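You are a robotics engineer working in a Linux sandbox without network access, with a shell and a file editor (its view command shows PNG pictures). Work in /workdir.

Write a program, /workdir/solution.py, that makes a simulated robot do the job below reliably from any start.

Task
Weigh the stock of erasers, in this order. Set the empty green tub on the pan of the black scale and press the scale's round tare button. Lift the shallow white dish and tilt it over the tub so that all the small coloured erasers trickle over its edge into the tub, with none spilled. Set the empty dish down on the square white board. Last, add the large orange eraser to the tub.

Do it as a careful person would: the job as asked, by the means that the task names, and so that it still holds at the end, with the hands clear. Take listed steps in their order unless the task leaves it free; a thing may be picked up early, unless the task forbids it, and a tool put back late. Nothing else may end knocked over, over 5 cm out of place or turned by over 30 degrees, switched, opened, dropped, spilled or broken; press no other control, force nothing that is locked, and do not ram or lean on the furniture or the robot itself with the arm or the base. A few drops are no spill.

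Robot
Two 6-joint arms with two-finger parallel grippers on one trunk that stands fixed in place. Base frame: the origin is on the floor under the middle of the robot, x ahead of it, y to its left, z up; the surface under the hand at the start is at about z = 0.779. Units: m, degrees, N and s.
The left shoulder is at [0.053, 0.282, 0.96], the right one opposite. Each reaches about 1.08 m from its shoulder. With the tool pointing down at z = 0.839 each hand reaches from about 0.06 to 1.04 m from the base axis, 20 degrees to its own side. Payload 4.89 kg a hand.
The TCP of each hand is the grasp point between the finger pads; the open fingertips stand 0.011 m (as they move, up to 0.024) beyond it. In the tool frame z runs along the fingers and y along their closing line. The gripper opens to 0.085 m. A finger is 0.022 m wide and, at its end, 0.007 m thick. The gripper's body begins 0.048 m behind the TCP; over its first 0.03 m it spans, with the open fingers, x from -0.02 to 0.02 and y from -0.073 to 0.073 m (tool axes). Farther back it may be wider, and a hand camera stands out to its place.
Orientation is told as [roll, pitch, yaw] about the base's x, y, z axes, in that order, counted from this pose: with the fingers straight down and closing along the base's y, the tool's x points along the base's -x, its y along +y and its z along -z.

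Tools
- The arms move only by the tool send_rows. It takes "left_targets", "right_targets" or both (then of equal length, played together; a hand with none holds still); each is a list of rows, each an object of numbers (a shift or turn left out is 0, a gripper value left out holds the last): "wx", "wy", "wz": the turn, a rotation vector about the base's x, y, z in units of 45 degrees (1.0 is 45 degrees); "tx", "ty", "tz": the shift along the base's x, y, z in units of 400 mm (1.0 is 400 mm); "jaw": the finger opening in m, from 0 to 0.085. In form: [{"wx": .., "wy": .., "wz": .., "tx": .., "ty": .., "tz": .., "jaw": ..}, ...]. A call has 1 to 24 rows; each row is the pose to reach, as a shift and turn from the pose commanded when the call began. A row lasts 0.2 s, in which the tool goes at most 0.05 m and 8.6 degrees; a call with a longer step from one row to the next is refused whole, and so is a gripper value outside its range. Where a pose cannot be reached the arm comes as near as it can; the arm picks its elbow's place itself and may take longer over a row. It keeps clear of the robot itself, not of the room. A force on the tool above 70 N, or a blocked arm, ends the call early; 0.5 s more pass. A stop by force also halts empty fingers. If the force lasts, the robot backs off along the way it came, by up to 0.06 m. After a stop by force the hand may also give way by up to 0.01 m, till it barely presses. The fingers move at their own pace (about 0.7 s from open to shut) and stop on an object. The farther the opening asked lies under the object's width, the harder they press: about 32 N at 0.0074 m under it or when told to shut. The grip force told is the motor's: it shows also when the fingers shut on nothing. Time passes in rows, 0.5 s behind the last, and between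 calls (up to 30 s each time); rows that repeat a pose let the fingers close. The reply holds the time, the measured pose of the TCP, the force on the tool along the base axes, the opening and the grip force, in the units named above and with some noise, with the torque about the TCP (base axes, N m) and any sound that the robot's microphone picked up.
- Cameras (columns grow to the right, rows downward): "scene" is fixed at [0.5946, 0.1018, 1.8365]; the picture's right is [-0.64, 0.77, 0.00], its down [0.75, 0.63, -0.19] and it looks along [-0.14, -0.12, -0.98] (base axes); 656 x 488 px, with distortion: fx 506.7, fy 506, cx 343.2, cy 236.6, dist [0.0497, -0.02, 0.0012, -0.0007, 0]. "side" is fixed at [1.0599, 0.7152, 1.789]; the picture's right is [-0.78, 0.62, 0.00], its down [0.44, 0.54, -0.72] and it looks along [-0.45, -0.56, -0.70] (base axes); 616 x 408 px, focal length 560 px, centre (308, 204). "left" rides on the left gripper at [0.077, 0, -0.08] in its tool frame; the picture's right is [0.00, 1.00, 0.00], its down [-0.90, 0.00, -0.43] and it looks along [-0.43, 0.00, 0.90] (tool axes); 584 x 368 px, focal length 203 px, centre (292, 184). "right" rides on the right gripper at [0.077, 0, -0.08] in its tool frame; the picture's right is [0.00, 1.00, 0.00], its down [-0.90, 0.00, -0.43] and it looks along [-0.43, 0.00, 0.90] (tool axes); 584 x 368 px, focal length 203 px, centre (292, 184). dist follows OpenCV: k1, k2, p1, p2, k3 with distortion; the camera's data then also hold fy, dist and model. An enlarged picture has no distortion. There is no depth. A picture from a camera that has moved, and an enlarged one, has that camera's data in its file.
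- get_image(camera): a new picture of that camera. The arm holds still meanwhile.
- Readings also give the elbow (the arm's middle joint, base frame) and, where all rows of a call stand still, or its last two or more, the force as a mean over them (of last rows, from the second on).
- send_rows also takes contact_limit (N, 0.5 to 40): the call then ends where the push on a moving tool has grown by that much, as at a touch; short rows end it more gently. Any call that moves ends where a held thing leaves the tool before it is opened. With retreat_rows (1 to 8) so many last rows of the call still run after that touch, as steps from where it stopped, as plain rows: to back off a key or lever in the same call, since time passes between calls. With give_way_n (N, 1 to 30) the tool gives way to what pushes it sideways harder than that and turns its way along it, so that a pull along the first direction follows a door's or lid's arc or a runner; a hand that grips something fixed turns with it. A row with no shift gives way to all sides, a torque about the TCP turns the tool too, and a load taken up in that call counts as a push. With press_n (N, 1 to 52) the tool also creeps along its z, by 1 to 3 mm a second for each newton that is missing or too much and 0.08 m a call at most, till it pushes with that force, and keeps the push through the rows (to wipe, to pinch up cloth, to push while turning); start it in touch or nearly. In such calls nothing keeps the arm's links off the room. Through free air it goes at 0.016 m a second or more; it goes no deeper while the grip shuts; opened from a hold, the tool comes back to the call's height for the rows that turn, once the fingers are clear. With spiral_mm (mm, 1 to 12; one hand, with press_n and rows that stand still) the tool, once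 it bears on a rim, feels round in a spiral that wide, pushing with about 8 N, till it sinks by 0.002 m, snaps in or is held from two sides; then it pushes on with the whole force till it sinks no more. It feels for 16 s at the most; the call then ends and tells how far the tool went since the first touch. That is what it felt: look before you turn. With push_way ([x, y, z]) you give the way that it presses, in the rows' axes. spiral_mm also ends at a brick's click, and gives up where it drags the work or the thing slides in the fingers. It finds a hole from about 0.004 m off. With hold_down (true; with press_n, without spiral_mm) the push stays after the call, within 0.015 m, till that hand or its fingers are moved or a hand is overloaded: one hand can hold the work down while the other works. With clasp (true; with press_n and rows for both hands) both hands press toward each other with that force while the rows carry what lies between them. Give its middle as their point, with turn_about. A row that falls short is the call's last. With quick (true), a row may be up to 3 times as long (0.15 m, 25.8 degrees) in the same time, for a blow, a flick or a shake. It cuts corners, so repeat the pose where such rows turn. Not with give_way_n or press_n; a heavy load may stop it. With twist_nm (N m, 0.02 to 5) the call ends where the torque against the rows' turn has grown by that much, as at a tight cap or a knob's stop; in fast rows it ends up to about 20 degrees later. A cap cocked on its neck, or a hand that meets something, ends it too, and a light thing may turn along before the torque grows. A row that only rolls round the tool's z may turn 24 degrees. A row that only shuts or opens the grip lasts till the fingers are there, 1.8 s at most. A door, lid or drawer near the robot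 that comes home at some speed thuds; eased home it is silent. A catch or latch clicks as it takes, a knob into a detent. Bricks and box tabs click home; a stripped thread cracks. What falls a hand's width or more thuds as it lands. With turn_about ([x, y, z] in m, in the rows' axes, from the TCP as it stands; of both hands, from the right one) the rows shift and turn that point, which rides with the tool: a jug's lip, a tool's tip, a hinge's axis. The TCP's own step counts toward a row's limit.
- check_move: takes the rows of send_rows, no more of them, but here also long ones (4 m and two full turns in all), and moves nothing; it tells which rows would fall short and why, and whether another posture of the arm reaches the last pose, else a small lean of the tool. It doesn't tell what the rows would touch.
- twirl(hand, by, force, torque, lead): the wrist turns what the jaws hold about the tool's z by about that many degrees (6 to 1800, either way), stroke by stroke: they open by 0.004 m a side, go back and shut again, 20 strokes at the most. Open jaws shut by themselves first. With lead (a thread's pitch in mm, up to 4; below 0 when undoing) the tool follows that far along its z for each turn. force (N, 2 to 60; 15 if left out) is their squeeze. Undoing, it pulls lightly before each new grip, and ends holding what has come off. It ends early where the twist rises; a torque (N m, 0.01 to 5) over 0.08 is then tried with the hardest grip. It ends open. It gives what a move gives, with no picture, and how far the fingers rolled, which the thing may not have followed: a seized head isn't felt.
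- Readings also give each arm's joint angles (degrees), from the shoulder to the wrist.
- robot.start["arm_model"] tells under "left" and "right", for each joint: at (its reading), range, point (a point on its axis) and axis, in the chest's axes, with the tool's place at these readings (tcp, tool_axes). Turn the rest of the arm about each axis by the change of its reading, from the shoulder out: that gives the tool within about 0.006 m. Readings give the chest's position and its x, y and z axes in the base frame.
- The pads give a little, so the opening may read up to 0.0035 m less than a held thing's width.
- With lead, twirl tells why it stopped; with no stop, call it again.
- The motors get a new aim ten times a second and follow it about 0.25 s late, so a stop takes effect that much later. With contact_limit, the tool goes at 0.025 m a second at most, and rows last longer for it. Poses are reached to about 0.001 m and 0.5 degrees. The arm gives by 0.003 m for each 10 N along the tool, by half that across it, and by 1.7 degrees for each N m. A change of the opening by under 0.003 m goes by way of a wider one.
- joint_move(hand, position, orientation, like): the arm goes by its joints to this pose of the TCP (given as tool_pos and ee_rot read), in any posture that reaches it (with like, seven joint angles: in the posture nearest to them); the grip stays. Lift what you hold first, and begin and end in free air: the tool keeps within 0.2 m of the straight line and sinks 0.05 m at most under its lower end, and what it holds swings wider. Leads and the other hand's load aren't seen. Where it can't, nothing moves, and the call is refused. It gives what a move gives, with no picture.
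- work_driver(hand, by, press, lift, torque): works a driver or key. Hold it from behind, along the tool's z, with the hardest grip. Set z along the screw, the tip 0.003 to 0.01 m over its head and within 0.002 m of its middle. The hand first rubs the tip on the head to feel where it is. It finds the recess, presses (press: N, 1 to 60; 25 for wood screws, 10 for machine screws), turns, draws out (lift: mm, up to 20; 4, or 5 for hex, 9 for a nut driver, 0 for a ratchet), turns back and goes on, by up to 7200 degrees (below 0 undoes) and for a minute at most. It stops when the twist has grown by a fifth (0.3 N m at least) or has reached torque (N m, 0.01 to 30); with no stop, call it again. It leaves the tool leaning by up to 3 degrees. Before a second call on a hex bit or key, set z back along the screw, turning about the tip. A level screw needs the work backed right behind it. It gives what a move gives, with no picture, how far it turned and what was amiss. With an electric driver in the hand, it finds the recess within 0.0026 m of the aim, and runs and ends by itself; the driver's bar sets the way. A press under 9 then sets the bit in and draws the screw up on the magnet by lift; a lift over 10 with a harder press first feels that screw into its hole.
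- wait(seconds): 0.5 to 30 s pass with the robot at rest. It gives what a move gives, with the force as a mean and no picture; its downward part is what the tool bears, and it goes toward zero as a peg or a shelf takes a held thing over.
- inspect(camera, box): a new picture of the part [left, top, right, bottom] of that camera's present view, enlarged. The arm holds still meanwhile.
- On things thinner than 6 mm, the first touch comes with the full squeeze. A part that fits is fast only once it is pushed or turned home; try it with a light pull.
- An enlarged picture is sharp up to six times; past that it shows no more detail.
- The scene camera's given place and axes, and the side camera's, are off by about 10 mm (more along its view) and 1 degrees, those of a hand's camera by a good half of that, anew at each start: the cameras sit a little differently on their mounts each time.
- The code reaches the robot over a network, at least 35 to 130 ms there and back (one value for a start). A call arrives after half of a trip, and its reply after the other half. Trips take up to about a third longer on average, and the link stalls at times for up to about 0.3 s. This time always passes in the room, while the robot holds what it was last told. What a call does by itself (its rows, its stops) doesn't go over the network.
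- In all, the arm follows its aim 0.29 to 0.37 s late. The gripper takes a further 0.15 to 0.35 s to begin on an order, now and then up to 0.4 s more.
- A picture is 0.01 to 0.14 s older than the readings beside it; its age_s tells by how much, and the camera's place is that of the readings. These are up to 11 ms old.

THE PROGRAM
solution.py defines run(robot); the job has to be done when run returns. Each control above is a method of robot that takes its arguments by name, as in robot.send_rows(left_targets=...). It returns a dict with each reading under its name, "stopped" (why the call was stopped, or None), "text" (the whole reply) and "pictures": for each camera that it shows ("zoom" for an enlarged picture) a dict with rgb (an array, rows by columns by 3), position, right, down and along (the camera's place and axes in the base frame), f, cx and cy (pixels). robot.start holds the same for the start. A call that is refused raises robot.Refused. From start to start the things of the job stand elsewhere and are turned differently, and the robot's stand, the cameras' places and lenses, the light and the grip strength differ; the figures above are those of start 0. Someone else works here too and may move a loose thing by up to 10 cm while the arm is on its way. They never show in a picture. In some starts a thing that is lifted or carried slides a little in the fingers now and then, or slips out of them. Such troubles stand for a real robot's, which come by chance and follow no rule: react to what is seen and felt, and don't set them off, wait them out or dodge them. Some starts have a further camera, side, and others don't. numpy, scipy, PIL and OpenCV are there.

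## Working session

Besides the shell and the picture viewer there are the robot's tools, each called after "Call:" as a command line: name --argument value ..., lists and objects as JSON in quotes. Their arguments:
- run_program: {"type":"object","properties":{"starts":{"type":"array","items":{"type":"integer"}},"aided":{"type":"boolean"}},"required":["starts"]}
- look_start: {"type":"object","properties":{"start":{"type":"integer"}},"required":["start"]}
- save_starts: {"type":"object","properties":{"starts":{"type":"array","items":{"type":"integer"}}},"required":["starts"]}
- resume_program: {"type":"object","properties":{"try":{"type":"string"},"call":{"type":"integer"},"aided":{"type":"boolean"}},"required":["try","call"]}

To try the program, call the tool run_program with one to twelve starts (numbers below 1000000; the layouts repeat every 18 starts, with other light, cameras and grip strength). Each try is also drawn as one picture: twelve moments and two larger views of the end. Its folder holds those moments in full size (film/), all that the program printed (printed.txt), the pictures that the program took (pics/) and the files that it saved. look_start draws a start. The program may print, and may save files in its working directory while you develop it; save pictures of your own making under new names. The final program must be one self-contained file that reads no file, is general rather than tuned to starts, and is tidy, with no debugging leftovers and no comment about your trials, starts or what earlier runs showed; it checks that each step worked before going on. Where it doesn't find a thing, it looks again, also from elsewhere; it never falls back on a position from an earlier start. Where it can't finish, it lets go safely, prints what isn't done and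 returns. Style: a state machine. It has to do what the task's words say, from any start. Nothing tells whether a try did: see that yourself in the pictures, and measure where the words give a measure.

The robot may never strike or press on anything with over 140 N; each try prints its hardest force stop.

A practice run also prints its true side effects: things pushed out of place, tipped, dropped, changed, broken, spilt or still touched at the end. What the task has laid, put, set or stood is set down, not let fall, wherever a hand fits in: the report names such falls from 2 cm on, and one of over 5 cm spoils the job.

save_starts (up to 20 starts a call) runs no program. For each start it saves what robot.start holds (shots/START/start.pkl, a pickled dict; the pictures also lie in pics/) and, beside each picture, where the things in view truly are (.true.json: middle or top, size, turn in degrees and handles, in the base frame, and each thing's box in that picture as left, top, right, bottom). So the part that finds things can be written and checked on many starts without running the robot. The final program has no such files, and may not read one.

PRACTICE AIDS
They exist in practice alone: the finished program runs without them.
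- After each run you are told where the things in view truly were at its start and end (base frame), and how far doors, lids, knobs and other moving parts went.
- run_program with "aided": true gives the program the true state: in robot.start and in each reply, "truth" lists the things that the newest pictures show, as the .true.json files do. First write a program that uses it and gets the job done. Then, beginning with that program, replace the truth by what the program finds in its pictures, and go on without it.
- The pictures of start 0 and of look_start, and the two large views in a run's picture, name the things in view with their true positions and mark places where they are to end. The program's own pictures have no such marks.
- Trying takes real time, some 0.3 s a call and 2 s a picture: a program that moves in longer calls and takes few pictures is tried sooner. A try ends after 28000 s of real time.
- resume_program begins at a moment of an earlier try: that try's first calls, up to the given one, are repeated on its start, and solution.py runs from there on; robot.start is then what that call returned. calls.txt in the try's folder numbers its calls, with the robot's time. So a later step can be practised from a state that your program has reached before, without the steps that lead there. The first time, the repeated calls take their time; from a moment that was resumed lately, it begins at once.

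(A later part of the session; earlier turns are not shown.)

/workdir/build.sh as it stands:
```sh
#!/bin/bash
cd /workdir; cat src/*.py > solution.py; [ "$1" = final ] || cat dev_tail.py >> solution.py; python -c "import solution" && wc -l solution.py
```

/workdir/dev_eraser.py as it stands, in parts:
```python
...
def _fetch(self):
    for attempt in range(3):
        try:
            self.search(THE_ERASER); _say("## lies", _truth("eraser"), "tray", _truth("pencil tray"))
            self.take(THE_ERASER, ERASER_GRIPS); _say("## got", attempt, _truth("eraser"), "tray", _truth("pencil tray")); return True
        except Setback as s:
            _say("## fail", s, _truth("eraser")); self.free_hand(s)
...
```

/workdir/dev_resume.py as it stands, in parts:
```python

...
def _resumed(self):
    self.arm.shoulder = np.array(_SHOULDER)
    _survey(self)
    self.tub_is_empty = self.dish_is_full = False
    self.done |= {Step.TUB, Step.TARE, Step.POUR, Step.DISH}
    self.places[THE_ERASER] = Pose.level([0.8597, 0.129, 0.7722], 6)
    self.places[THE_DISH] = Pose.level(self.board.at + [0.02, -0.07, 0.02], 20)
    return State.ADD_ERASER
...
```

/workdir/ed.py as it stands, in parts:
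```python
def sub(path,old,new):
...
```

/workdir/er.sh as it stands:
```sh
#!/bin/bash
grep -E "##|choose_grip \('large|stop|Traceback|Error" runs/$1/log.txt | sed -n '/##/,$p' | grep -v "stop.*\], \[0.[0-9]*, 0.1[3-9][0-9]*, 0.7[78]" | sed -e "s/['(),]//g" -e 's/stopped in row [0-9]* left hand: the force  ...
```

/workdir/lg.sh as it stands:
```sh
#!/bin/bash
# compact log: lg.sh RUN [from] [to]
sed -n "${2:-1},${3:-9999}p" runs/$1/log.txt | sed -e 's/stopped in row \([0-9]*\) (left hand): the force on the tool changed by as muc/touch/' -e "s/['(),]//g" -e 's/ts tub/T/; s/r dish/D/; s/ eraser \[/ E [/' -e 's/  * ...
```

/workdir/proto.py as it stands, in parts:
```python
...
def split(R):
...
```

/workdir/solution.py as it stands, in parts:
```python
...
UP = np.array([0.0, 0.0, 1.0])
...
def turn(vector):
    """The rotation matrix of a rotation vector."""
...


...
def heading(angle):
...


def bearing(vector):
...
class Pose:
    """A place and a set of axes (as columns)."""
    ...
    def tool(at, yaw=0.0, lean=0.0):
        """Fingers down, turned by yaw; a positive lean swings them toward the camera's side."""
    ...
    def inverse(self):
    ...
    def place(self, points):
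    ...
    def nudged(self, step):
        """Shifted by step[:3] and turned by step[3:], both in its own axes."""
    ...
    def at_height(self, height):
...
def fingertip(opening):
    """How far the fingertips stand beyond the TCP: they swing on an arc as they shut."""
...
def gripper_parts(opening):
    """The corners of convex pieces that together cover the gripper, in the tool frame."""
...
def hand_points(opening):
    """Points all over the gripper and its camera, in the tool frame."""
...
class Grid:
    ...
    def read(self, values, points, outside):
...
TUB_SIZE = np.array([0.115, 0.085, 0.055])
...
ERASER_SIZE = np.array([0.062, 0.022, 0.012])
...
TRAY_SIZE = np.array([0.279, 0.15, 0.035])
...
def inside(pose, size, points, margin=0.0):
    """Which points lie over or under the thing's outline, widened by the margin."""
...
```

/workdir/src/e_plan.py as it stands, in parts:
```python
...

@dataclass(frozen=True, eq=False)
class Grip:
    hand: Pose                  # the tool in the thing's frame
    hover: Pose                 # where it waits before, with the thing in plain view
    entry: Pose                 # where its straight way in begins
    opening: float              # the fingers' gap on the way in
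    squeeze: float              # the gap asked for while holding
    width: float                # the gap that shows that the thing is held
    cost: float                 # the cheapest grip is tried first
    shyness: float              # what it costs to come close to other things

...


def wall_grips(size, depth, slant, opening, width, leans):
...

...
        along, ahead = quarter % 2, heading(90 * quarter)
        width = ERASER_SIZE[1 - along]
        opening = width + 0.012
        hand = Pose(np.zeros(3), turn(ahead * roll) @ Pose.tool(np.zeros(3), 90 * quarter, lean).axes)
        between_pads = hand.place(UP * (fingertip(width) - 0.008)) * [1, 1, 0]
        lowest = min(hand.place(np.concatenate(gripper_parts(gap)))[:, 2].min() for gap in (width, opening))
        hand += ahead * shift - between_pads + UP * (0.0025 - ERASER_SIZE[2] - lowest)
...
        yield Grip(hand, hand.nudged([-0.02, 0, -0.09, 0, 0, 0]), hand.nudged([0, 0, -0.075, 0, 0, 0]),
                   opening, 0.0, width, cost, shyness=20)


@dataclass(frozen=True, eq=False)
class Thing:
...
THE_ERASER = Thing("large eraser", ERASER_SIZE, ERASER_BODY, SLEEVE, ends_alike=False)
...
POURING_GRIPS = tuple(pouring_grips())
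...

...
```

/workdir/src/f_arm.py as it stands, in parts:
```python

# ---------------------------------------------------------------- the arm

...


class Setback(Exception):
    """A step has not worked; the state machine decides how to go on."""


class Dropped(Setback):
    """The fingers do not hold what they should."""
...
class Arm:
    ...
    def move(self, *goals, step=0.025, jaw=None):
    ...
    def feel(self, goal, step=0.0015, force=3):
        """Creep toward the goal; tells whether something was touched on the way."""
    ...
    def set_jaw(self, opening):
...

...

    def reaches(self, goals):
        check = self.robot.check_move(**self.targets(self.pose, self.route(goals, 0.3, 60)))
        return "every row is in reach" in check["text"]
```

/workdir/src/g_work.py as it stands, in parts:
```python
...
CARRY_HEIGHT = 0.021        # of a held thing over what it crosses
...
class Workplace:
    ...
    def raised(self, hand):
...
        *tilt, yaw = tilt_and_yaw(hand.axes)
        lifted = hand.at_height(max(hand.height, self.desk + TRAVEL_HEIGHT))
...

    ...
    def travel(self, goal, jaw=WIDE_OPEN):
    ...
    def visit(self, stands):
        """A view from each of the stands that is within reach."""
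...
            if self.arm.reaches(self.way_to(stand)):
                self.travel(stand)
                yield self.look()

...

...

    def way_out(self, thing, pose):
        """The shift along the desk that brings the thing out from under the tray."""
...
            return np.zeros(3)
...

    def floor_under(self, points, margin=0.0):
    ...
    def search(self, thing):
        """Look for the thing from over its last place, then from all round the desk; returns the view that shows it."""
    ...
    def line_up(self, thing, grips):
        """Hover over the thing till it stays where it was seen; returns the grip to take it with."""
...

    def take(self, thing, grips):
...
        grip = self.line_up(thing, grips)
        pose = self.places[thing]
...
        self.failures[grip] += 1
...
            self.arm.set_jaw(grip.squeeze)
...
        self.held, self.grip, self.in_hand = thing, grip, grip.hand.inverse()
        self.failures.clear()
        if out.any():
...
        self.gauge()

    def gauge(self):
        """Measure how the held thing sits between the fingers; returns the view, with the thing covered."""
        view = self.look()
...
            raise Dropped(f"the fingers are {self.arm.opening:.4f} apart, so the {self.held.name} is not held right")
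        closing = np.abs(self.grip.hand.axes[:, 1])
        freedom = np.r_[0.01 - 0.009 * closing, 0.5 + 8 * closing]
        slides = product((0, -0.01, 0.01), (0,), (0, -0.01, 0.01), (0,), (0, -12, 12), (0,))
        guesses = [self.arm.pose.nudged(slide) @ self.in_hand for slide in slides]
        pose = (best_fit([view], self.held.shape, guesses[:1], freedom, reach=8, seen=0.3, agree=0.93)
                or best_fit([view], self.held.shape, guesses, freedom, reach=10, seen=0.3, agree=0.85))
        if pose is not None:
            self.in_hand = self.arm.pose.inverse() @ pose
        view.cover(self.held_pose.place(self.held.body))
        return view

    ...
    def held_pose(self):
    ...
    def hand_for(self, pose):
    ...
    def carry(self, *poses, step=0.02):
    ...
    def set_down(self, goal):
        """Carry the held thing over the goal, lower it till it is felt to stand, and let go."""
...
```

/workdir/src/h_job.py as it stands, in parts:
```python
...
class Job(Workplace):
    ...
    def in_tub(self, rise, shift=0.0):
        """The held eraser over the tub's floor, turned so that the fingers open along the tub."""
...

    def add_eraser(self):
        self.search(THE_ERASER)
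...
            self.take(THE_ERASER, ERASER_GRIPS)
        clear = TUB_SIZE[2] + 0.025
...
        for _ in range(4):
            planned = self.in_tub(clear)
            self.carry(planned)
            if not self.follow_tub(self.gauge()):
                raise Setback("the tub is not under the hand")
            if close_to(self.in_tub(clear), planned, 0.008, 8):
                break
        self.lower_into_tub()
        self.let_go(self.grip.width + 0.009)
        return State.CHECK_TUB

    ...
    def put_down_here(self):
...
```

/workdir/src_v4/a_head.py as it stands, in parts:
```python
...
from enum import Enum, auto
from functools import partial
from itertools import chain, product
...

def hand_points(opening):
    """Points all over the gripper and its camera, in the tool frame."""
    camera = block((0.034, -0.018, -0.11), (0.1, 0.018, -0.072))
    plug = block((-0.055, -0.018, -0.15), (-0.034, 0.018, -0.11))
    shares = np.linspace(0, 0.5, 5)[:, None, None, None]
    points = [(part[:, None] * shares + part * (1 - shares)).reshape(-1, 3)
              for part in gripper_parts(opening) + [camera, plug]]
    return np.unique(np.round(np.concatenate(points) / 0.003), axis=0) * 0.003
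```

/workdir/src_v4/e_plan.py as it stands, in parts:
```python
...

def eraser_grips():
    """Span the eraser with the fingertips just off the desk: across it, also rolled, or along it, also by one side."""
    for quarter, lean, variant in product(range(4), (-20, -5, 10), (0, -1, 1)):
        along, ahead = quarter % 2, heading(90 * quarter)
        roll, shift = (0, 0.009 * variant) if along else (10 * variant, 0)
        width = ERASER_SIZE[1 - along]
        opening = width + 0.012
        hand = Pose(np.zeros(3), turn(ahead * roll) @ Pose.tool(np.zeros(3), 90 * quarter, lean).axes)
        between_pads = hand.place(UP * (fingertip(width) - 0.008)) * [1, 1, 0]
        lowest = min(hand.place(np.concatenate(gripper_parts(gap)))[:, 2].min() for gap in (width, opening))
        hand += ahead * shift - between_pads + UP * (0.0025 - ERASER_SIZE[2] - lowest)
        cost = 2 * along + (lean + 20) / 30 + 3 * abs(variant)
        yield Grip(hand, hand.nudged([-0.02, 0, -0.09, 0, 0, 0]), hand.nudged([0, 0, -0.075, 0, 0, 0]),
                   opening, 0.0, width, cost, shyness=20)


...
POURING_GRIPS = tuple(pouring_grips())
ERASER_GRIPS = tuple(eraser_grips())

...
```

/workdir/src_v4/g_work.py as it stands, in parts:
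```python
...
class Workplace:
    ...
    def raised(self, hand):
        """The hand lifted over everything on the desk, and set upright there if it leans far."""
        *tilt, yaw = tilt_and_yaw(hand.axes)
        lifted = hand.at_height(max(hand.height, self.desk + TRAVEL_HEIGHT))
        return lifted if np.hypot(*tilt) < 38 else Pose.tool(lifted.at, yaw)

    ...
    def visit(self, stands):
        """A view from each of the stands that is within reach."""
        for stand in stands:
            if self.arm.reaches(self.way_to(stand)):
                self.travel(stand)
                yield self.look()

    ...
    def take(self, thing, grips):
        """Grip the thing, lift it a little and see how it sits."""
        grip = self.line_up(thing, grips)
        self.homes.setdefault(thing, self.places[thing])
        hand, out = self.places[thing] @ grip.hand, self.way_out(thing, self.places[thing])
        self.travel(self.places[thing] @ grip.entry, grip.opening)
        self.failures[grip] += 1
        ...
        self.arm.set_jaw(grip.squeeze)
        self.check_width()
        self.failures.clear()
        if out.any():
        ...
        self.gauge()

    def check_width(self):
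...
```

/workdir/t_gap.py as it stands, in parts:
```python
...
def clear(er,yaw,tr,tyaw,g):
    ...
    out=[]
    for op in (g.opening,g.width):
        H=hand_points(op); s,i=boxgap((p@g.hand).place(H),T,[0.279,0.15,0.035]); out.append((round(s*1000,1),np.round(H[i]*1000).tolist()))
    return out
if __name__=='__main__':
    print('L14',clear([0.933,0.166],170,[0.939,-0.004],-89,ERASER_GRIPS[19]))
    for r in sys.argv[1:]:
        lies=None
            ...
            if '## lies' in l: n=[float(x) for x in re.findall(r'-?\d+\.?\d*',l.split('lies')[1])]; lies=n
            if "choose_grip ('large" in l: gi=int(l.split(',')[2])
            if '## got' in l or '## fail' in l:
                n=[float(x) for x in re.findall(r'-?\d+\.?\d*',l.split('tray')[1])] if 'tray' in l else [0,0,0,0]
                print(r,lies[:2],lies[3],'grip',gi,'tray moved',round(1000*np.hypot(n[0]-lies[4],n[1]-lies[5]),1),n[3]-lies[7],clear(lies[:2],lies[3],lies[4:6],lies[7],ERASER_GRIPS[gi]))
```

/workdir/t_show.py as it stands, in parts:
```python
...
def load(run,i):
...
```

```bash
cd /workdir && python - <<'E'
from ed import sub
sub('src/e_plan.py','''    shyness: float              # what it costs to come close to other things

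''','''    shyness: float              # what it costs to come close to other things

    def holds(self, gap):
        return abs(gap - self.width) <= max(0.0017, self.width / 12)

''')
s=open('src/e_plan.py').read()
a=s.index('def eraser_grips():'); b=s.index('@dataclass(frozen=True, eq=False)\nclass Thing')
s=s[:a]+'''def eraser_grips(quarters, rolls, shifts):
    """Span the eraser with the fingertips just off the desk: across it in even quarters, along it in odd ones."""
    for quarter, lean, roll, shift in product(quarters, (-20, -5, 10), rolls, shifts):
        along, ahead = quarter % 2, heading(90 * quarter)
        width = ERASER_SIZE[1 - along]
        opening = width + 0.012
        hand = Pose(np.zeros(3), turn(ahead * roll) @ Pose.tool(np.zeros(3), 90 * quarter, lean).axes)
        between_pads = hand.place(UP * (fingertip(width) - 0.008)) * [1, 1, 0]
        lowest = min(hand.place(np.concatenate(gripper_parts(gap)))[:, 2].min() for gap in (width, opening))
        hand += ahead * shift - between_pads + UP * (0.0025 - ERASER_SIZE[2] - lowest)
        cost = 2 * along + (lean + 20) / 30 + 0.3 * abs(roll) + 300 * abs(shift)
        yield Grip(hand, hand.nudged([-0.02, 0, -0.09, 0, 0, 0]), hand.nudged([0, 0, -0.075, 0, 0, 0]),
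                   opening, 0.0, width, cost, shyness=20)


'''+s[b:]
s=s.replace('ERASER_GRIPS = tuple(eraser_grips())','''ERASER_GRIPS = (*eraser_grips((0, 2), rolls=(0, -10, 10), shifts=(0,)),
                *eraser_grips((1, 3), rolls=(0, -5, 5), shifts=(0, -0.009, 0.009)))
DRAWING_GRIPS = (*eraser_grips((0, 2), rolls=(0, -10, 10), shifts=(-0.026, 0.026)),
                 *eraser_grips((1, 3), rolls=(0, -5, 5), shifts=(-0.014, 0.014)))''')
open('src/e_plan.py','w').write(s)

sub('src/f_arm.py','''class Setback(Exception):''','''WRIST = np.array([0, 0, -0.234])    # in the tool frame
EASY_REACH = 0.875                  # of the wrist from the shoulder


class Setback(Exception):''')
sub('src/f_arm.py','''# ---------------------------------------------------------------- the arm

WRIST''','''# ---------------------------------------------------------------- the arm

WRIST''')
sub('src/f_arm.py','''    def reaches(self, goals):''','''    def drawn_in(self, hand):
        """The hand, shifted toward the shoulder if the arm would have to stretch for it."""
        stretch = hand.place(WRIST) - self.shoulder
        excess = np.hypot(*stretch[:2]) - np.sqrt(EASY_REACH ** 2 - stretch[2] ** 2)
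        return hand + heading(bearing(stretch)) * -max(excess, 0)

    def reaches(self, goals):''')

sub('src/g_work.py','''        """The hand lifted over everything on the desk, and set upright there if it leans far."""''','''        """The hand lifted over everything on the desk, within easy reach, and set upright there if it leans far."""''')
sub('src/g_work.py','''        return lifted if np.hypot(*tilt) < 38 else Pose.tool(lifted.at, yaw)''','''        return self.arm.drawn_in(lifted if np.hypot(*tilt) < 38 else Pose.tool(lifted.at, yaw))''')
sub('src/g_work.py','''        for stand in stands:
            if self.arm.reaches''','''        for stand in map(self.arm.drawn_in, stands):
            if self.arm.reaches''')
sub('src/g_work.py','''    def way_out(self, thing, pose):
        """The shift along the desk that brings the thing out from under the tray."""
        body, margin = pose.place(thing.body), np.array([0.012, 0.03])
        if not (self.tray and pose.height < self.board.height and inside(self.tray, TRAY_SIZE, body, margin).any()):
            return np.zeros(3)
        return self.tray.axes[:, 0] * (TRAY_SIZE[0] / 2 + margin[0] - self.tray.inverse().place(body)[:, 0].min())
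''','''    def lies_by_tray(self, thing, pose):
        """Whether the thing lies on the desk close to the tray's end, or under it."""
        return bool(self.tray and pose.height < self.board.height
                    and inside(self.tray, TRAY_SIZE, pose.place(thing.body), margin=0.03).any())

    def way_out(self, thing, pose):
        """The shift along the desk that brings the thing out from under the tray."""
        if not self.lies_by_tray(thing, pose):
            return np.zeros(3)
        clearance = self.tray.inverse().place(pose.place(thing.body))[:, 0].min() - TRAY_SIZE[0] / 2
        return self.tray.axes[:, 0] * max(0, 0.014 - clearance)
''')
s=open('src/g_work.py').read()
a=s.index('    def take(self, thing, grips):'); b=s.index('    def gauge(self):')
s=s[:a]+'''    def take(self, thing, grips):
        """Grip the thing, lift it a little and see how it sits. Near the tray, whose pencils lie loose, creep."""
        grip = self.line_up(thing, grips)
        pose = self.places[thing]
        self.homes.setdefault(thing, pose)
        entry, hand, out = pose @ grip.entry, pose @ grip.hand, self.way_out(thing, pose)
        pace = 0.0006 if self.lies_by_tray(thing, pose) else 0.004
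        self.travel(entry, grip.opening)
        self.failures[grip] += 1
        blocked = self.arm.feel(hand, step=pace, force=4) and self.arm.pose.height > hand.height + 0.004
        if not blocked:
            self.arm.set_jaw(grip.squeeze)
        if blocked or not grip.holds(self.arm.opening):
            self.arm.set_jaw(grip.opening)
            self.arm.move(entry, step=pace)
            raise Setback(f"the fingers did not get hold of the {thing.name}")
        self.held, self.grip, self.in_hand = thing, grip, grip.hand.inverse()
        self.failures.clear()
        if out.any():
            self.arm.feel(self.arm.pose + out + UP * 0.0015, step=pace, force=6)
        self.arm.move(self.arm.pose + UP * CARRY_HEIGHT, step=2 * pace)
        self.gauge()

'''+s[b:]
s=s.replace('''        self.check_width()
        closing''','''        if not self.grip.holds(self.arm.opening):
            raise Dropped(f"the fingers are {self.arm.opening:.4f} apart, so the {self.held.name} is not held right")
        closing''')
open('src/g_work.py','w').write(s)
sub('src/h_job.py','''        self.take(THE_ERASER, ERASER_GRIPS)
        clear = TUB_SIZE[2] + 0.025
        self.carry(self.held_pose.at_height(self.in_tub(clear).height), step=0.015)
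''','''        self.take(THE_ERASER, ERASER_GRIPS + DRAWING_GRIPS)
        if self.grip in DRAWING_GRIPS:
            self.put_down_here()
            self.take(THE_ERASER, ERASER_GRIPS)
        clear = TUB_SIZE[2] + 0.025
        lifted = self.hand_for(self.held_pose.at_height(self.in_tub(clear).height))
        self.arm.move(self.arm.drawn_in(lifted), step=0.015)
''')
E
./build.sh && awk 'length>120' src/*.py; grep -n "check_width" src/*.py; python - <<'E'
import time
t=time.time()
from solution import *
print(time.time()-t,len(ERASER_GRIPS),len(DRAWING_GRIPS))
t=time.time(); H=hand_points(0.034); print(time.time()-t,len(H))
E
```

```text
1493 solution.py
0.4904642105102539 72 72
0.0074994564056396484 2755
```

```bash
cd /workdir && python - <<'E'
from ed import sub
sub('src/a_head.py','from functools import partial','from functools import cache, partial')
sub('src/a_head.py','def hand_points(opening):','@cache\ndef hand_points(opening):')
sub('src/g_work.py','''    def way_out(self, thing, pose):
        """The shift along the desk that brings the thing out from under the tray."""''','''    def way_out(self, thing, pose, margin=0.014):
        """The shift along the desk that brings the thing out from under the tray, and so far from it."""''')
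sub('src/g_work.py','max(0, 0.014 - clearance)','max(0, margin - clearance)')
sub('src/g_work.py','''        if out.any():
            self.arm.feel(self.arm.pose + out + UP * 0.0015, step=pace, force=6)
''','''        if out.any():
            self.arm.feel(self.arm.pose + out + UP * 0.0015, step=pace, force=6)
            self.places[thing] += out
''')
sub('src/h_job.py','''    def add_eraser(self):
        self.search(THE_ERASER)
        self.take(THE_ERASER, ERASER_GRIPS + DRAWING_GRIPS)
        if self.grip in DRAWING_GRIPS:
            self.put_down_here()
            self.take(THE_ERASER, ERASER_GRIPS)
        clear''','''    def take_eraser(self):
        """Where only an end of the eraser can be reached, draw it into the open and take it anew."""
        self.search(THE_ERASER)
        self.take(THE_ERASER, ERASER_GRIPS + DRAWING_GRIPS)
        if self.grip in DRAWING_GRIPS:
            eraser = self.places[THE_ERASER]
            self.set_down(eraser + self.way_out(THE_ERASER, eraser, margin=0.035))
            self.take(THE_ERASER, ERASER_GRIPS)

    def add_eraser(self):
        self.take_eraser()
        clear''')
sub('dev_eraser.py','''            self.take(THE_ERASER, ERASER_GRIPS); _say''','''            self.take_eraser(); _say''')
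E
sed -i 's/choose_grip large eraser 36/choose_grip large eraser/' er.sh
python - <<'E'
s=open('/workdir/t_gap.py').read()
s=s.replace("ERASER_GRIPS[gi]","(ERASER_GRIPS+DRAWING_GRIPS)[gi]").replace("    print('L14',clear([0.933,0.166],170,[0.939,-0.004],-89,ERASER_GRIPS[19]))\n","")
s=s.replace("""if "choose_grip ('large" in l: gi=int(l.split(',')[2])""","""if "choose_grip ('large" in l and int(l.split(',')[1])>100: gi=int(l.split(',')[2])""")
s=s.replace("out.append((round(s*1000,1),np.round(H[i]*1000).tolist()))","out.append(float(round(s*1000,1)))")
open('/workdir/t_gap.py','w').write(s)
E
./build.sh
```

```text
1500 solution.py
```

Call:
run_program --starts '[410,500]' --aided true

```text
start 410: the program ran to its end; ended at 239 s after 122 calls; force stops 0; side effects: none; picture: runs/024_start410/film.png
truly, at the start (base frame, m): small parts tub middle [0.653, -0.155, 0.812], turned -33.0 degrees; kitchen scale pan top [0.758, 0.23, 0.778], turned -90.0 degrees; kitchen scale tare button middle [0.654, 0.175, 0.779], slid to -0.0 (shut 0.0, open 0.002); eraser dish middle [0.52, 0.23, 0.77], turned -90.0 degrees; small block eraser middle [0.508, 0.25, 0.768], turned -90.0 degrees; small block eraser middle [0.508, 0.21, 0.768], turned -90.0 degrees; small block eraser middle [0.534, 0.25, 0.768], turned -90.0 degrees; small block eraser middle [0.534, 0.21, 0.768], turned -90.0 degrees; square work board middle [0.711, -0.051, 0.782], turned -89.0 degrees; eraser middle [0.933, 0.166, 0.766], turned 170.0 degrees; electric pencil sharpener middle [0.523, 0.441, 0.84], turned -96.0 degrees; shavings bin middle [0.51, 0.453, 0.859], turned -96.0 degrees; kitchen scale middle [0.74, 0.23, 0.769], turned -90.0 degrees; small barrel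 plug middle [0.514, 0.387, 0.781], turned -6.0 degrees; unsharpened pencil middle [0.669, 0.082, 0.789], turned -176.0 degrees; unsharpened pencil middle [0.671, 0.062, 0.789], turned -177.0 degrees
truly, at the end (base frame, m): small parts tub middle [0.76, 0.232, 0.805], turned -97.0 degrees; kitchen scale pan top [0.758, 0.23, 0.778], turned -90.0 degrees; kitchen scale tare button middle [0.654, 0.175, 0.779], slid to -0.0 (shut 0.0, open 0.002); eraser dish middle [0.738, -0.125, 0.795], turned -154.0 degrees; small block eraser middle [0.745, 0.219, 0.786], turned -97.0 degrees; small block eraser middle [0.749, 0.252, 0.786], turned 82.0 degrees; small block eraser middle [0.772, 0.223, 0.791], turned -97.0 degrees; small block eraser middle [0.775, 0.252, 0.786], turned 84.0 degrees; square work board middle [0.711, -0.051, 0.782], turned -89.0 degrees; eraser middle [0.752, 0.232, 0.801], turned 84.0 degrees; sticky note middle [0.7, -0.052, 0.785], turned -84.0 degrees; sharpened pencil middle [0.659, -0.005, 0.789], turned -174.0 degrees; sharpened pencil middle [0.656, 0.016, 0.789], turned -176.0 degrees; unsharpened pencil middle [0.674, 0.036, 0.789], turned -177.0 degrees; unsharpened pencil middle [0.674, 0.044, 0.789], turned -177.0 degrees; unsharpened pencil middle [0.675, 0.053, 0.789], turned -177.0 degrees
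truly, parts that move: kitchen scale tare button slides from 0 (shut) to 2 (open) mm: -0 at the start, -0 to 1.5 on the way, -0 at the end; clamp lever turns from -3 (shut) to 75 (open) degrees: -0.5 at the start, -0.5 to -0.5 on the way, -0.5 at the end
Done.

start 500: the program ran to its end; ended at 232 s after 122 calls; force stops 0; side effects: none; picture: runs/024_start500/film.png
truly, at the start (base frame, m): small parts tub middle [0.653, -0.155, 0.812], turned -33.0 degrees; kitchen scale pan top [0.758, 0.23, 0.778], turned -90.0 degrees; kitchen scale tare button middle [0.654, 0.175, 0.779], slid to -0.0 (shut 0.0, open 0.002); eraser dish middle [0.52, 0.23, 0.77], turned -90.0 degrees; small block eraser middle [0.508, 0.25, 0.768], turned -90.0 degrees; small block eraser middle [0.508, 0.21, 0.768], turned -90.0 degrees; small block eraser middle [0.534, 0.25, 0.768], turned -90.0 degrees; small block eraser middle [0.534, 0.21, 0.768], turned -90.0 degrees; square work board middle [0.711, -0.051, 0.782], turned -89.0 degrees; eraser middle [0.933, 0.166, 0.766], turned 170.0 degrees; shavings bin middle [0.51, 0.453, 0.859], turned -96.0 degrees; electric pencil sharpener middle [0.523, 0.441, 0.84], turned -96.0 degrees; small barrel plug middle [0.514, 0.387, 0.781], turned -6.0 degrees
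truly, at the end (base frame, m): small parts tub middle [0.762, 0.232, 0.805], turned -95.0 degrees; kitchen scale pan top [0.758, 0.23, 0.778], turned -90.0 degrees; kitchen scale tare button middle [0.654, 0.175, 0.779], slid to -0.0 (shut 0.0, open 0.002); eraser dish middle [0.74, -0.124, 0.795], turned -154.0 degrees; small block eraser middle [0.748, 0.23, 0.786], turned -95.0 degrees; small block eraser middle [0.751, 0.26, 0.786], turned 85.0 degrees; small block eraser middle [0.773, 0.223, 0.786], turned -95.0 degrees; small block eraser middle [0.776, 0.252, 0.791], turned 83.0 degrees; square work board middle [0.711, -0.051, 0.782], turned -89.0 degrees; eraser middle [0.755, 0.233, 0.801], turned -96.0 degrees; sticky note middle [0.7, -0.052, 0.785], turned -84.0 degrees; sharpened pencil middle [0.659, -0.005, 0.789], turned -174.0 degrees; sharpened pencil middle [0.656, 0.016, 0.789], turned -176.0 degrees; unsharpened pencil middle [0.674, 0.036, 0.789], turned -177.0 degrees; unsharpened pencil middle [0.674, 0.044, 0.789], turned -177.0 degrees; unsharpened pencil middle [0.675, 0.053, 0.789], turned -177.0 degrees
truly, parts that move: kitchen scale tare button slides from 0 (shut) to 2 (open) mm: -0 at the start, -0 to 1.6 on the way, -0 at the end
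Done.
```

```bash
cd /workdir && for r in 024_start410 024_start500; do echo "#### $r"; n=$(grep -n "== add_eraser" runs/$r/log.txt | head -1 | cut -d: -f1); ./lg.sh $r $n | sed 's/T \[[^;]*;//; s/D \[[^;]*;//' | grep -v area | cut -c1-130 | head -20; python - <<E
import pickle
L=pickle.load(open('runs/$r/log.pkl','rb'))
last=None
for i,l in enumerate(L):
    t=[(x['centre'],x.get('yaw')) for x in l['truth'] if x['name']=='pencil tray']
    if t and t!=last: print(i,l['tag'],t); last=t
E
done; grep -n -E " (1[4-9][0-9]|2[0-9][0-9])\.[0-9] s get_image" runs/019_start410/calls.txt | head -8;  n=$(grep -n "== add_eraser" runs/019_start410/log.txt | head -1 | cut -d: -f1); ./lg.sh 019_start410 $n $((n+14)) | sed 's/T \[[^;]*;//; s/D \[[^;]*;//' | cut -c1-100
```

```text
#### 024_start410
 161.0 == add_eraser
 163.6 pic 28   E [0.933 0.166 0.766] y170.0 t0;
 163.6 spot large E [0.9321 0.1661 0.7722] y170 t0
 163.6 choose_grip large eraser 144 65 [-10.0 2.0 80.0]
 170.9 pic 29   E [0.933 0.166 0.766] y170.0 t0;
 170.9 spot large E [0.9326 0.166 0.7722] y170 t0
 211.4 pic 30   E [0.931 0.166 0.787] y170.0 t0;
 211.4 gauge [0.9309 0.1667 0.7895] y170 t3 slide [0.0 1.0 5.0] [0.0 -3.0 -0.0] 0.0618
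 217.7 pic 31   E [0.757 0.231 0.866] y83.0 t1;
 217.7 gauge [0.7575 0.2308 0.8666] y83 t21 slide [0.0 0.0 8.0] [0.0 -24.0 -0.0] 0.0618
 217.7 follow_tub True [0.7574 0.2313 0.8332] y83 t0
 219.9 stop touch [] [0.7759 0.2288 0.8213] [-0.6 -0.3 -0.4]
 228.5 == check_tub
 232.6 pic 32   E [0.752 0.232 0.801] y84.0 t25;
 232.6 spot tub [0.7587 0.2312 0.8332] y83 t0
 232.6 == check_dish
 236.4 pic 33   E [0.752 0.232 0.801] y84.0 t25;
 236.4 spot dish [0.7366 -0.1239 0.8051] y27 t0
 239.0 free_hand None
 239.0 scale [0.7398 0.2301 0.7782] y-0 t0 board [0.7106 -0.0506 0.7851] y1 t0 visits {POUR: 2 CHECK_TUB: 2}
28 add_eraser [([0.939, -0.004, 0.802], -89.0)]
#### 024_start500
 156.7 == add_eraser
 159.2 pic 28   E [0.933 0.166 0.766] y170.0 t0;
 159.2 spot large E [0.9337 0.1658 0.7722] y170 t0
 159.2 choose_grip large eraser 144 27 [-5.0 1.0 -100.0]
 165.8 pic 29   E [0.933 0.166 0.766] y170.0 t0;
 165.8 spot large E [0.9341 0.166 0.7722] y170 t0
 206.2 pic 30   E [0.934 0.166 0.788] y170.0 t0;
 206.2 gauge [0.9344 0.1631 0.7901] y170 t6 slide [-3.0 1.0 4.0] [-0.0 -5.0 0.0] 0.062
 212.5 pic 31   E [0.759 0.231 0.868] y-96.0 t6;
 212.5 gauge [0.7633 0.2309 0.8691] y-96 t1 slide [-4.0 0.0 4.0] [-0.0 -4.0 -0.0] 0.062
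 212.5 follow_tub True [0.7615 0.2314 0.8332] y84 t0
 213.9 stop touch [] [0.7571 0.232 0.8208] [-0.1 0.3 0.3]
 222.3 == check_tub
 225.6 pic 32   E [0.755 0.233 0.801] y-96.0 t27;
 225.6 spot tub [0.7617 0.2318 0.8332] y84 t0
 225.6 == check_dish
 229.3 pic 33   E [0.755 0.233 0.801] y-96.0 t27;
 229.3 spot dish [0.7402 -0.1225 0.8054] y26 t0
 231.9 free_hand None
 231.9 scale [0.7417 0.2298 0.7782] y-0 t0 board [0.7122 -0.0512 0.7854] y1 t0 visits {POUR: 2 CHECK_TUB: 2}
28 add_eraser [([0.939, -0.004, 0.802], -89.0)]
86:86 146.1 s get_image
90:90 155.2 s get_image
93:93 157.8 s get_image
99:99 161.5 s get_image
105:105 172.0 s get_image
108:108 175.4 s get_image
111:111 180.1 s get_image
114:114 183.4 s get_image
 155.2 == add_eraser
 157.7 pic 28   E [0.933 0.166 0.766] y170.0 t0;
 157.7 spot large E [0.932 0.166 0.7723] y170 t0
 157.7 check left hand would fall short: row 3 row 3: joint 3 at its end 1 is at the shoulder; short
 157.7 check left hand would fall short: row 3 row 3: joint 3 at its end 1 is at the shoulder; short
 157.7 check left hand would fall short: row 3 row 3: joint 3 at its end 1 is at the shoulder; short
 157.7 choose_grip large eraser 14 7 [-3.0 -20.0 -10.0]
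 161.4 pic 29   E [0.933 0.166 0.766] y170.0 t0;
 161.4 spot large E [0.9315 0.1661 0.7723] y170 t0
 163.6 stop touch [] [0.9264 0.1666 0.8239] [-0.3 0.5 1.1]
 169.5 free_hand "Setbackthe fingers met something on the way down to the large eraser"
 169.5 == check_tub
 171.9 pic 30   E [1.017 0.124 0.766] y164.0 t0;
 171.9 spot tub [0.7573 0.2304 0.8333] y83 t0
 171.9 area 2 455
```

```bash
cd /workdir && python - <<'E'
from ed import sub
sub('src/e_plan.py','''    shyness: float              # what it costs to come close to other things

    def holds''','''    shyness: float              # what it costs to come close to other things
    swivel: float = 12.0        # how far the thing is expected to turn between the pads, where that can be seen

    def holds''')
sub('src/e_plan.py','''opening, 0.0, width, cost, shyness=20)''','''opening, 0.0, width, cost, shyness=20, swivel=0.0 if along else 12.0)''')
sub('src/g_work.py','''        closing = np.abs(self.grip.hand.axes[:, 1])
        freedom = np.r_[0.01 - 0.009 * closing, 0.5 + 8 * closing]
        slides = product((0, -0.01, 0.01), (0,), (0, -0.01, 0.01), (0,), (0, -12, 12), (0,))
''','''        closing, swivel = np.abs(self.grip.hand.axes[:, 1]), self.grip.swivel
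        freedom = np.r_[0.01 - 0.009 * closing, 0.5 + swivel * closing * 2 / 3]
        slides = product((0, -0.01, 0.01), (0,), (0, -0.01, 0.01), (0,), (0, -swivel, swivel), (0,))
''')
E
./build.sh && sed 's/\[0.8597, 0.129, 0.7722\], 6/[0.933, 0.166, 0.7722], 170/' dev_resume.py >> solution.py
```

```text
1501 solution.py
```

Call:
resume_program --try "019_start410" --call 104 --aided true

```text
start 410: the program ran to its end; ended at 1129 s after 1160 calls; force stops 0; side effects: tray pencil was pushed out of place; picture: runs/025_start410/film.png
truly, at the start (base frame, m): small parts tub middle [0.653, -0.155, 0.812], turned -33.0 degrees; kitchen scale pan top [0.758, 0.23, 0.778], turned -90.0 degrees; kitchen scale tare button middle [0.654, 0.175, 0.779], slid to -0.0 (shut 0.0, open 0.002); eraser dish middle [0.52, 0.23, 0.77], turned -90.0 degrees; small block eraser middle [0.508, 0.25, 0.768], turned -90.0 degrees; small block eraser middle [0.508, 0.21, 0.768], turned -90.0 degrees; small block eraser middle [0.534, 0.25, 0.768], turned -90.0 degrees; small block eraser middle [0.534, 0.21, 0.768], turned -90.0 degrees; square work board middle [0.711, -0.051, 0.782], turned -89.0 degrees; eraser middle [0.933, 0.166, 0.766], turned 170.0 degrees; electric pencil sharpener middle [0.523, 0.441, 0.84], turned -96.0 degrees; shavings bin middle [0.51, 0.453, 0.859], turned -96.0 degrees; kitchen scale middle [0.74, 0.23, 0.769], turned -90.0 degrees; small barrel plug middle [0.514, 0.387, 0.781], turned -6.0 degrees; unsharpened pencil middle [0.669, 0.082, 0.789], turned -176.0 degrees; unsharpened pencil middle [0.671, 0.062, 0.789], turned -177.0 degrees
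truly, at the end (base frame, m): small parts tub middle [0.759, 0.231, 0.805], turned -97.0 degrees; kitchen scale pan top [0.758, 0.23, 0.778], turned -90.0 degrees; kitchen scale tare button middle [0.654, 0.175, 0.779], slid to -0.0 (shut 0.0, open 0.002); eraser dish middle [0.74, -0.124, 0.795], turned -154.0 degrees; small block eraser middle [0.744, 0.223, 0.786], turned -96.0 degrees; small block eraser middle [0.749, 0.261, 0.786], turned 84.0 degrees; small block eraser middle [0.771, 0.219, 0.786], turned -98.0 degrees; small block eraser middle [0.773, 0.252, 0.786], turned 85.0 degrees; square work board middle [0.711, -0.051, 0.782], turned -89.0 degrees; eraser middle [1.017, 0.124, 0.766], turned 164.0 degrees; kitchen scale middle [0.74, 0.23, 0.769], turned -90.0 degrees; sharpened pencil middle [0.933, 0.113, 0.82], turned -174.0 degrees; unsharpened pencil middle [0.669, 0.082, 0.789], turned -176.0 degrees; unsharpened pencil middle [0.671, 0.062, 0.789], turned -177.0 degrees; unsharpened pencil middle [0.675, 0.053, 0.789], turned -177.0 degrees; sharpened pencil middle [0.931, 0.044, 0.82], turned -174.0 degrees
truly, parts that move: kitchen scale tare button slides from 0 (shut) to 2 (open) mm: -0 at the start, -0 to 1.5 on the way, -0 at the end
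ADD_ERASER: the fingers did not get hold of the large eraser
ADD_ERASER: the fingers did not get hold of the large eraser
ADD_ERASER: the fingers did not get hold of the large eraser
ADD_ERASER: the fingers did not get hold of the large eraser
ADD_ERASER: the large eraser does not stay where it was seen
ADD_ERASER: the large eraser does not stay where it was seen
ADD_ERASER: the large eraser does not stay where it was seen
ADD_ERASER: the large eraser does not stay where it was seen
Not done: add the large eraser
```

```bash
cd /workdir && r=025_start410; n=$(grep -n "== add_eraser" runs/$r/log.txt | head -1 | cut -d: -f1); ./lg.sh $r $n | sed 's/T \[[^;]*;//; s/D \[[^;]*;//' | grep -v -E "area|check |spot tub" | cut -c1-120 | head -42; grep -c "check left" runs/$r/log.txt
```

```text
 196.1 == add_eraser
 221.3 pic 7   E [1.017 0.124 0.766] y164.0 t0;
 221.3 spot large eraser None
 226.3 pic 8   E [1.017 0.124 0.766] y164.0 t0;
 226.3 spot large eraser None
 232.8 pic 9   E [1.017 0.124 0.766] y164.0 t0;
 232.8 spot large eraser None
 240.6 pic 10   E [1.017 0.124 0.766] y164.0 t0;
 240.6 spot large E [1.0167 0.1246 0.7713] y164 t0
 240.6 choose_grip large eraser 144 10 [-15.0 -17.0 -15.0]
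 253.6 pic 11   E [1.017 0.124 0.766] y164.0 t0;
 253.6 spot large eraser None
 259.6 pic 12   E [1.017 0.124 0.766] y164.0 t0;
 259.6 spot large eraser None
 264.7 pic 13   E [1.017 0.124 0.766] y164.0 t0;
 264.7 spot large eraser None
 271.2 pic 14   E [1.017 0.124 0.766] y164.0 t0;
 271.2 spot large eraser None
 279.0 pic 15   E [1.017 0.124 0.766] y164.0 t0;
 279.0 spot large E [1.0167 0.1246 0.7713] y164 t0
 292.5 stop touch [] [0.9979 0.1437 0.839] [0.0 -0.1 1.1]
 309.5 free_hand "Setbackthe fingers did not get hold of the large eraser"
 309.5 == check_tub
 312.1 pic 16   E [1.017 0.124 0.766] y164.0 t0;
 315.5 pic 17   E [1.017 0.124 0.766] y164.0 t0;
 320.2 pic 18   E [1.017 0.124 0.766] y164.0 t0;
 320.2 == add_eraser
 323.7 pic 19   E [1.017 0.124 0.766] y164.0 t0;
 323.7 spot large eraser None
 328.5 pic 20   E [1.017 0.124 0.766] y164.0 t0;
 328.5 spot large eraser None
 335.1 pic 21   E [1.017 0.124 0.766] y164.0 t0;
 335.1 spot large eraser None
 342.5 pic 22   E [1.017 0.124 0.766] y164.0 t0;
 342.5 spot large E [1.0168 0.1247 0.7713] y164 t0
 342.5 choose_grip large eraser 144 9 [-6.0 -19.0 -16.0]
 357.2 pic 23   E [1.017 0.124 0.766] y164.0 t0;
 357.2 spot large eraser None
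 363.5 pic 24   E [1.017 0.124 0.766] y164.0 t0;
 363.5 spot large eraser None
 368.6 pic 25   E [1.017 0.124 0.766] y164.0 t0;
 368.6 spot large eraser None
701
```

```bash
cd /workdir && ./build.sh && cat dev_eraser.py >> solution.py
```

```text
1501 solution.py
```

Call:
run_program --starts '[234,402,408]' --aided true

```text
start 234: the program ran to its end; ended at 328 s after 176 calls; force stops 0; side effects: none; picture: runs/026_start234/film.png
truly, at the start (base frame, m): small parts tub middle [0.512, -0.168, 0.812], turned 53.0 degrees; kitchen scale pan top [0.658, 0.18, 0.778], turned -90.0 degrees; kitchen scale tare button middle [0.554, 0.125, 0.779], slid to -0.0 (shut 0.0, open 0.002); eraser dish middle [0.42, 0.18, 0.77], turned -90.0 degrees; small block eraser middle [0.408, 0.2, 0.768], turned -90.0 degrees; small block eraser middle [0.408, 0.16, 0.768], turned -90.0 degrees; small block eraser middle [0.434, 0.2, 0.768], turned -90.0 degrees; small block eraser middle [0.434, 0.16, 0.768], turned -90.0 degrees; square work board middle [0.611, -0.101, 0.782], turned -89.0 degrees; eraser middle [0.797, 0.152, 0.766], turned -51.0 degrees; sticky note middle [0.6, -0.102, 0.785], turned -84.0 degrees; sharpened pencil middle [0.559, -0.055, 0.789], turned -174.0 degrees; shavings bin middle [0.41, 0.403, 0.859], turned -96.0 degrees; electric pencil sharpener middle [0.423, 0.391, 0.84], turned -96.0 degrees; steel ruler middle [0.403, -0.071, 0.78], turned -90.0 degrees; sharpened pencil middle [0.556, -0.034, 0.789], turned -176.0 degrees
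truly, at the end (base frame, m): small parts tub middle [0.655, 0.18, 0.805], turned 76.0 degrees; kitchen scale pan top [0.658, 0.18, 0.778], turned -90.0 degrees; kitchen scale tare button middle [0.554, 0.125, 0.779], slid to -0.0 (shut 0.0, open 0.002); eraser dish middle [0.42, 0.18, 0.77], turned -90.0 degrees; small block eraser middle [0.408, 0.2, 0.768], turned -90.0 degrees; small block eraser middle [0.408, 0.16, 0.768], turned -90.0 degrees; small block eraser middle [0.434, 0.2, 0.768], turned -90.0 degrees; small block eraser middle [0.434, 0.16, 0.768], turned -90.0 degrees; square work board middle [0.611, -0.101, 0.782], turned -89.0 degrees; eraser middle [0.811, 0.067, 0.766], turned -169.0 degrees; unsharpened pencil middle [0.842, -0.045, 0.82], turned -171.0 degrees; unsharpened pencil middle [0.847, -0.076, 0.82], turned -171.0 degrees; sharpened pencil middle [0.837, -0.014, 0.82], turned -172.0 degrees; unsharpened pencil middle [0.848, -0.107, 0.82], turned -171.0 degrees; unsharpened pencil middle [0.85, -0.139, 0.82], turned -171.0 degrees; sticky note middle [0.6, -0.102, 0.785], turned -84.0 degrees
truly, parts that move: kitchen scale tare button slides from 0 (shut) to 2 (open) mm: -0 at the start, -0 to -0 on the way, -0 at the end; clamp lever turns from -3 (shut) to 75 (open) degrees: -0.5 at the start, -0.5 to -0.5 on the way, -0.5 at the end
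Not done: tare the scale; pour the small erasers into the tub; set the dish on the board; add the large eraser

start 402: the program ran to its end; ended at 1888 s after 865 calls; force stops 0; side effects: none; picture: runs/026_start402/film.png
truly, at the start (base frame, m): small parts tub middle [0.722, -0.171, 0.812], turned -10.0 degrees; kitchen scale pan top [0.708, 0.18, 0.778], turned -90.0 degrees; kitchen scale tare button middle [0.604, 0.125, 0.779], slid to -0.0 (shut 0.0, open 0.002); eraser dish middle [0.47, 0.18, 0.77], turned -90.0 degrees; small block eraser middle [0.458, 0.2, 0.768], turned -90.0 degrees; small block eraser middle [0.458, 0.16, 0.768], turned -90.0 degrees; small block eraser middle [0.484, 0.2, 0.768], turned -90.0 degrees; small block eraser middle [0.484, 0.16, 0.768], turned -90.0 degrees; square work board middle [0.662, -0.101, 0.782], turned -89.0 degrees; eraser middle [0.898, 0.275, 0.766], turned -97.0 degrees; shavings bin middle [0.46, 0.403, 0.859], turned -96.0 degrees; electric pencil sharpener middle [0.473, 0.391, 0.84], turned -96.0 degrees; sticky note middle [0.65, -0.102, 0.785], turned -84.0 degrees; sharpened pencil middle [0.609, -0.055, 0.789], turned -174.0 degrees; steel ruler middle [0.453, -0.071, 0.78], turned -90.0 degrees; sharpened pencil middle [0.606, -0.034, 0.789], turned -176.0 degrees
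truly, at the end (base frame, m): small parts tub middle [0.707, 0.182, 0.805], turned 77.0 degrees; kitchen scale pan top [0.706, 0.181, 0.778], turned -90.0 degrees; kitchen scale tare button middle [0.602, 0.126, 0.779], slid to -0.0 (shut 0.0, open 0.002); eraser dish middle [0.47, 0.18, 0.77], turned -90.0 degrees; small block eraser middle [0.458, 0.2, 0.768], turned -90.0 degrees; small block eraser middle [0.458, 0.16, 0.768], turned -90.0 degrees; small block eraser middle [0.484, 0.2, 0.768], turned -90.0 degrees; small block eraser middle [0.484, 0.16, 0.768], turned -90.0 degrees; square work board middle [0.662, -0.101, 0.782], turned -89.0 degrees; eraser middle [0.875, 0.081, 0.766], turned 91.0 degrees; clamp lever middle [1.002, 0.338, 0.817], turned to -0.5 degrees (shut -3.0, open 75.0); wooden stop block middle [0.962, 0.331, 0.768], turned -102.0 degrees; sharpened pencil middle [0.892, 0.05, 0.82], turned -173.0 degrees; sharpener adapter middle [0.895, 0.585, 0.836], turned -90.0 degrees; kitchen scale middle [0.688, 0.181, 0.769], turned -90.0 degrees; sharpened pencil middle [0.891, -0.017, 0.82], turned -173.0 degrees
truly, parts that move: kitchen scale tare button slides from 0 (shut) to 2 (open) mm: -0 at the start, -0 to -0 on the way, -0 at the end; clamp lever turns from -3 (shut) to 75 (open) degrees: -0.5 at the start, -0.7 to -0.5 on the way, -0.5 at the end; outlet switch turns from -9 (shut) to 9 (open) degrees: 9 at the start, 9 to 9 on the way, 9 at the end
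TARE: the arm fell short of its aim
Not done: tare the scale; pour the small erasers into the tub; set the dish on the board; add the large eraser

start 408: the program ran to its end; ended at 455 s after 238 calls; force stops 0; side effects: none; picture: runs/026_start408/film.png
truly, at the start (base frame, m): small parts tub middle [0.654, -0.146, 0.812], turned -67.0 degrees; kitchen scale pan top [0.758, 0.23, 0.778], turned -90.0 degrees; kitchen scale tare button middle [0.654, 0.175, 0.779], slid to -0.0 (shut 0.0, open 0.002); eraser dish middle [0.52, 0.23, 0.77], turned -90.0 degrees; small block eraser middle [0.508, 0.25, 0.768], turned -90.0 degrees; small block eraser middle [0.508, 0.21, 0.768], turned -90.0 degrees; small block eraser middle [0.534, 0.25, 0.768], turned -90.0 degrees; small block eraser middle [0.534, 0.21, 0.768], turned -90.0 degrees; square work board middle [0.711, -0.051, 0.782], turned -89.0 degrees; eraser middle [0.905, 0.223, 0.766], turned -102.0 degrees; shavings bin middle [0.51, 0.453, 0.859], turned -96.0 degrees; electric pencil sharpener middle [0.523, 0.441, 0.84], turned -96.0 degrees; small barrel plug middle [0.514, 0.387, 0.781], turned -6.0 degrees; sticky note middle [0.7, -0.052, 0.785], turned -84.0 degrees; thick cable connector middle [0.684, -0.424, 0.788], turned 27.0 degrees; steel ruler middle [0.503, -0.021, 0.78], turned -90.0 degrees
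truly, at the end (base frame, m): small parts tub middle [0.76, 0.23, 0.805], turned -97.0 degrees; kitchen scale pan top [0.758, 0.23, 0.778], turned -90.0 degrees; kitchen scale tare button middle [0.654, 0.175, 0.779], slid to -0.0 (shut 0.0, open 0.002); eraser dish middle [0.52, 0.23, 0.77], turned -90.0 degrees; small block eraser middle [0.508, 0.25, 0.768], turned -90.0 degrees; small block eraser middle [0.508, 0.21, 0.768], turned -90.0 degrees; small block eraser middle [0.534, 0.25, 0.768], turned -90.0 degrees; small block eraser middle [0.534, 0.21, 0.768], turned -90.0 degrees; square work board middle [0.711, -0.051, 0.782], turned -89.0 degrees; eraser middle [0.905, 0.146, 0.766], turned 146.0 degrees; sticky note middle [0.7, -0.052, 0.785], turned -84.0 degrees; sharpened pencil middle [0.659, -0.005, 0.789], turned -174.0 degrees; sharpened pencil middle [0.656, 0.016, 0.789], turned -176.0 degrees; unsharpened pencil middle [0.674, 0.036, 0.789], turned -177.0 degrees; unsharpened pencil middle [0.674, 0.044, 0.789], turned -177.0 degrees; unsharpened pencil middle [0.675, 0.053, 0.789], turned -177.0 degrees
truly, parts that move: kitchen scale tare button slides from 0 (shut) to 2 (open) mm: -0 at the start, -0 to -0 on the way, -0 at the end; clamp lever turns from -3 (shut) to 75 (open) degrees: -0.5 at the start, -0.5 to -0.5 on the way, -0.5 at the end; outlet switch turns from -9 (shut) to 9 (open) degrees: 9 at the start, 9 to 9 on the way, 9 at the end
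Not done: tare the scale; pour the small erasers into the tub; set the dish on the board; add the large eraser
```

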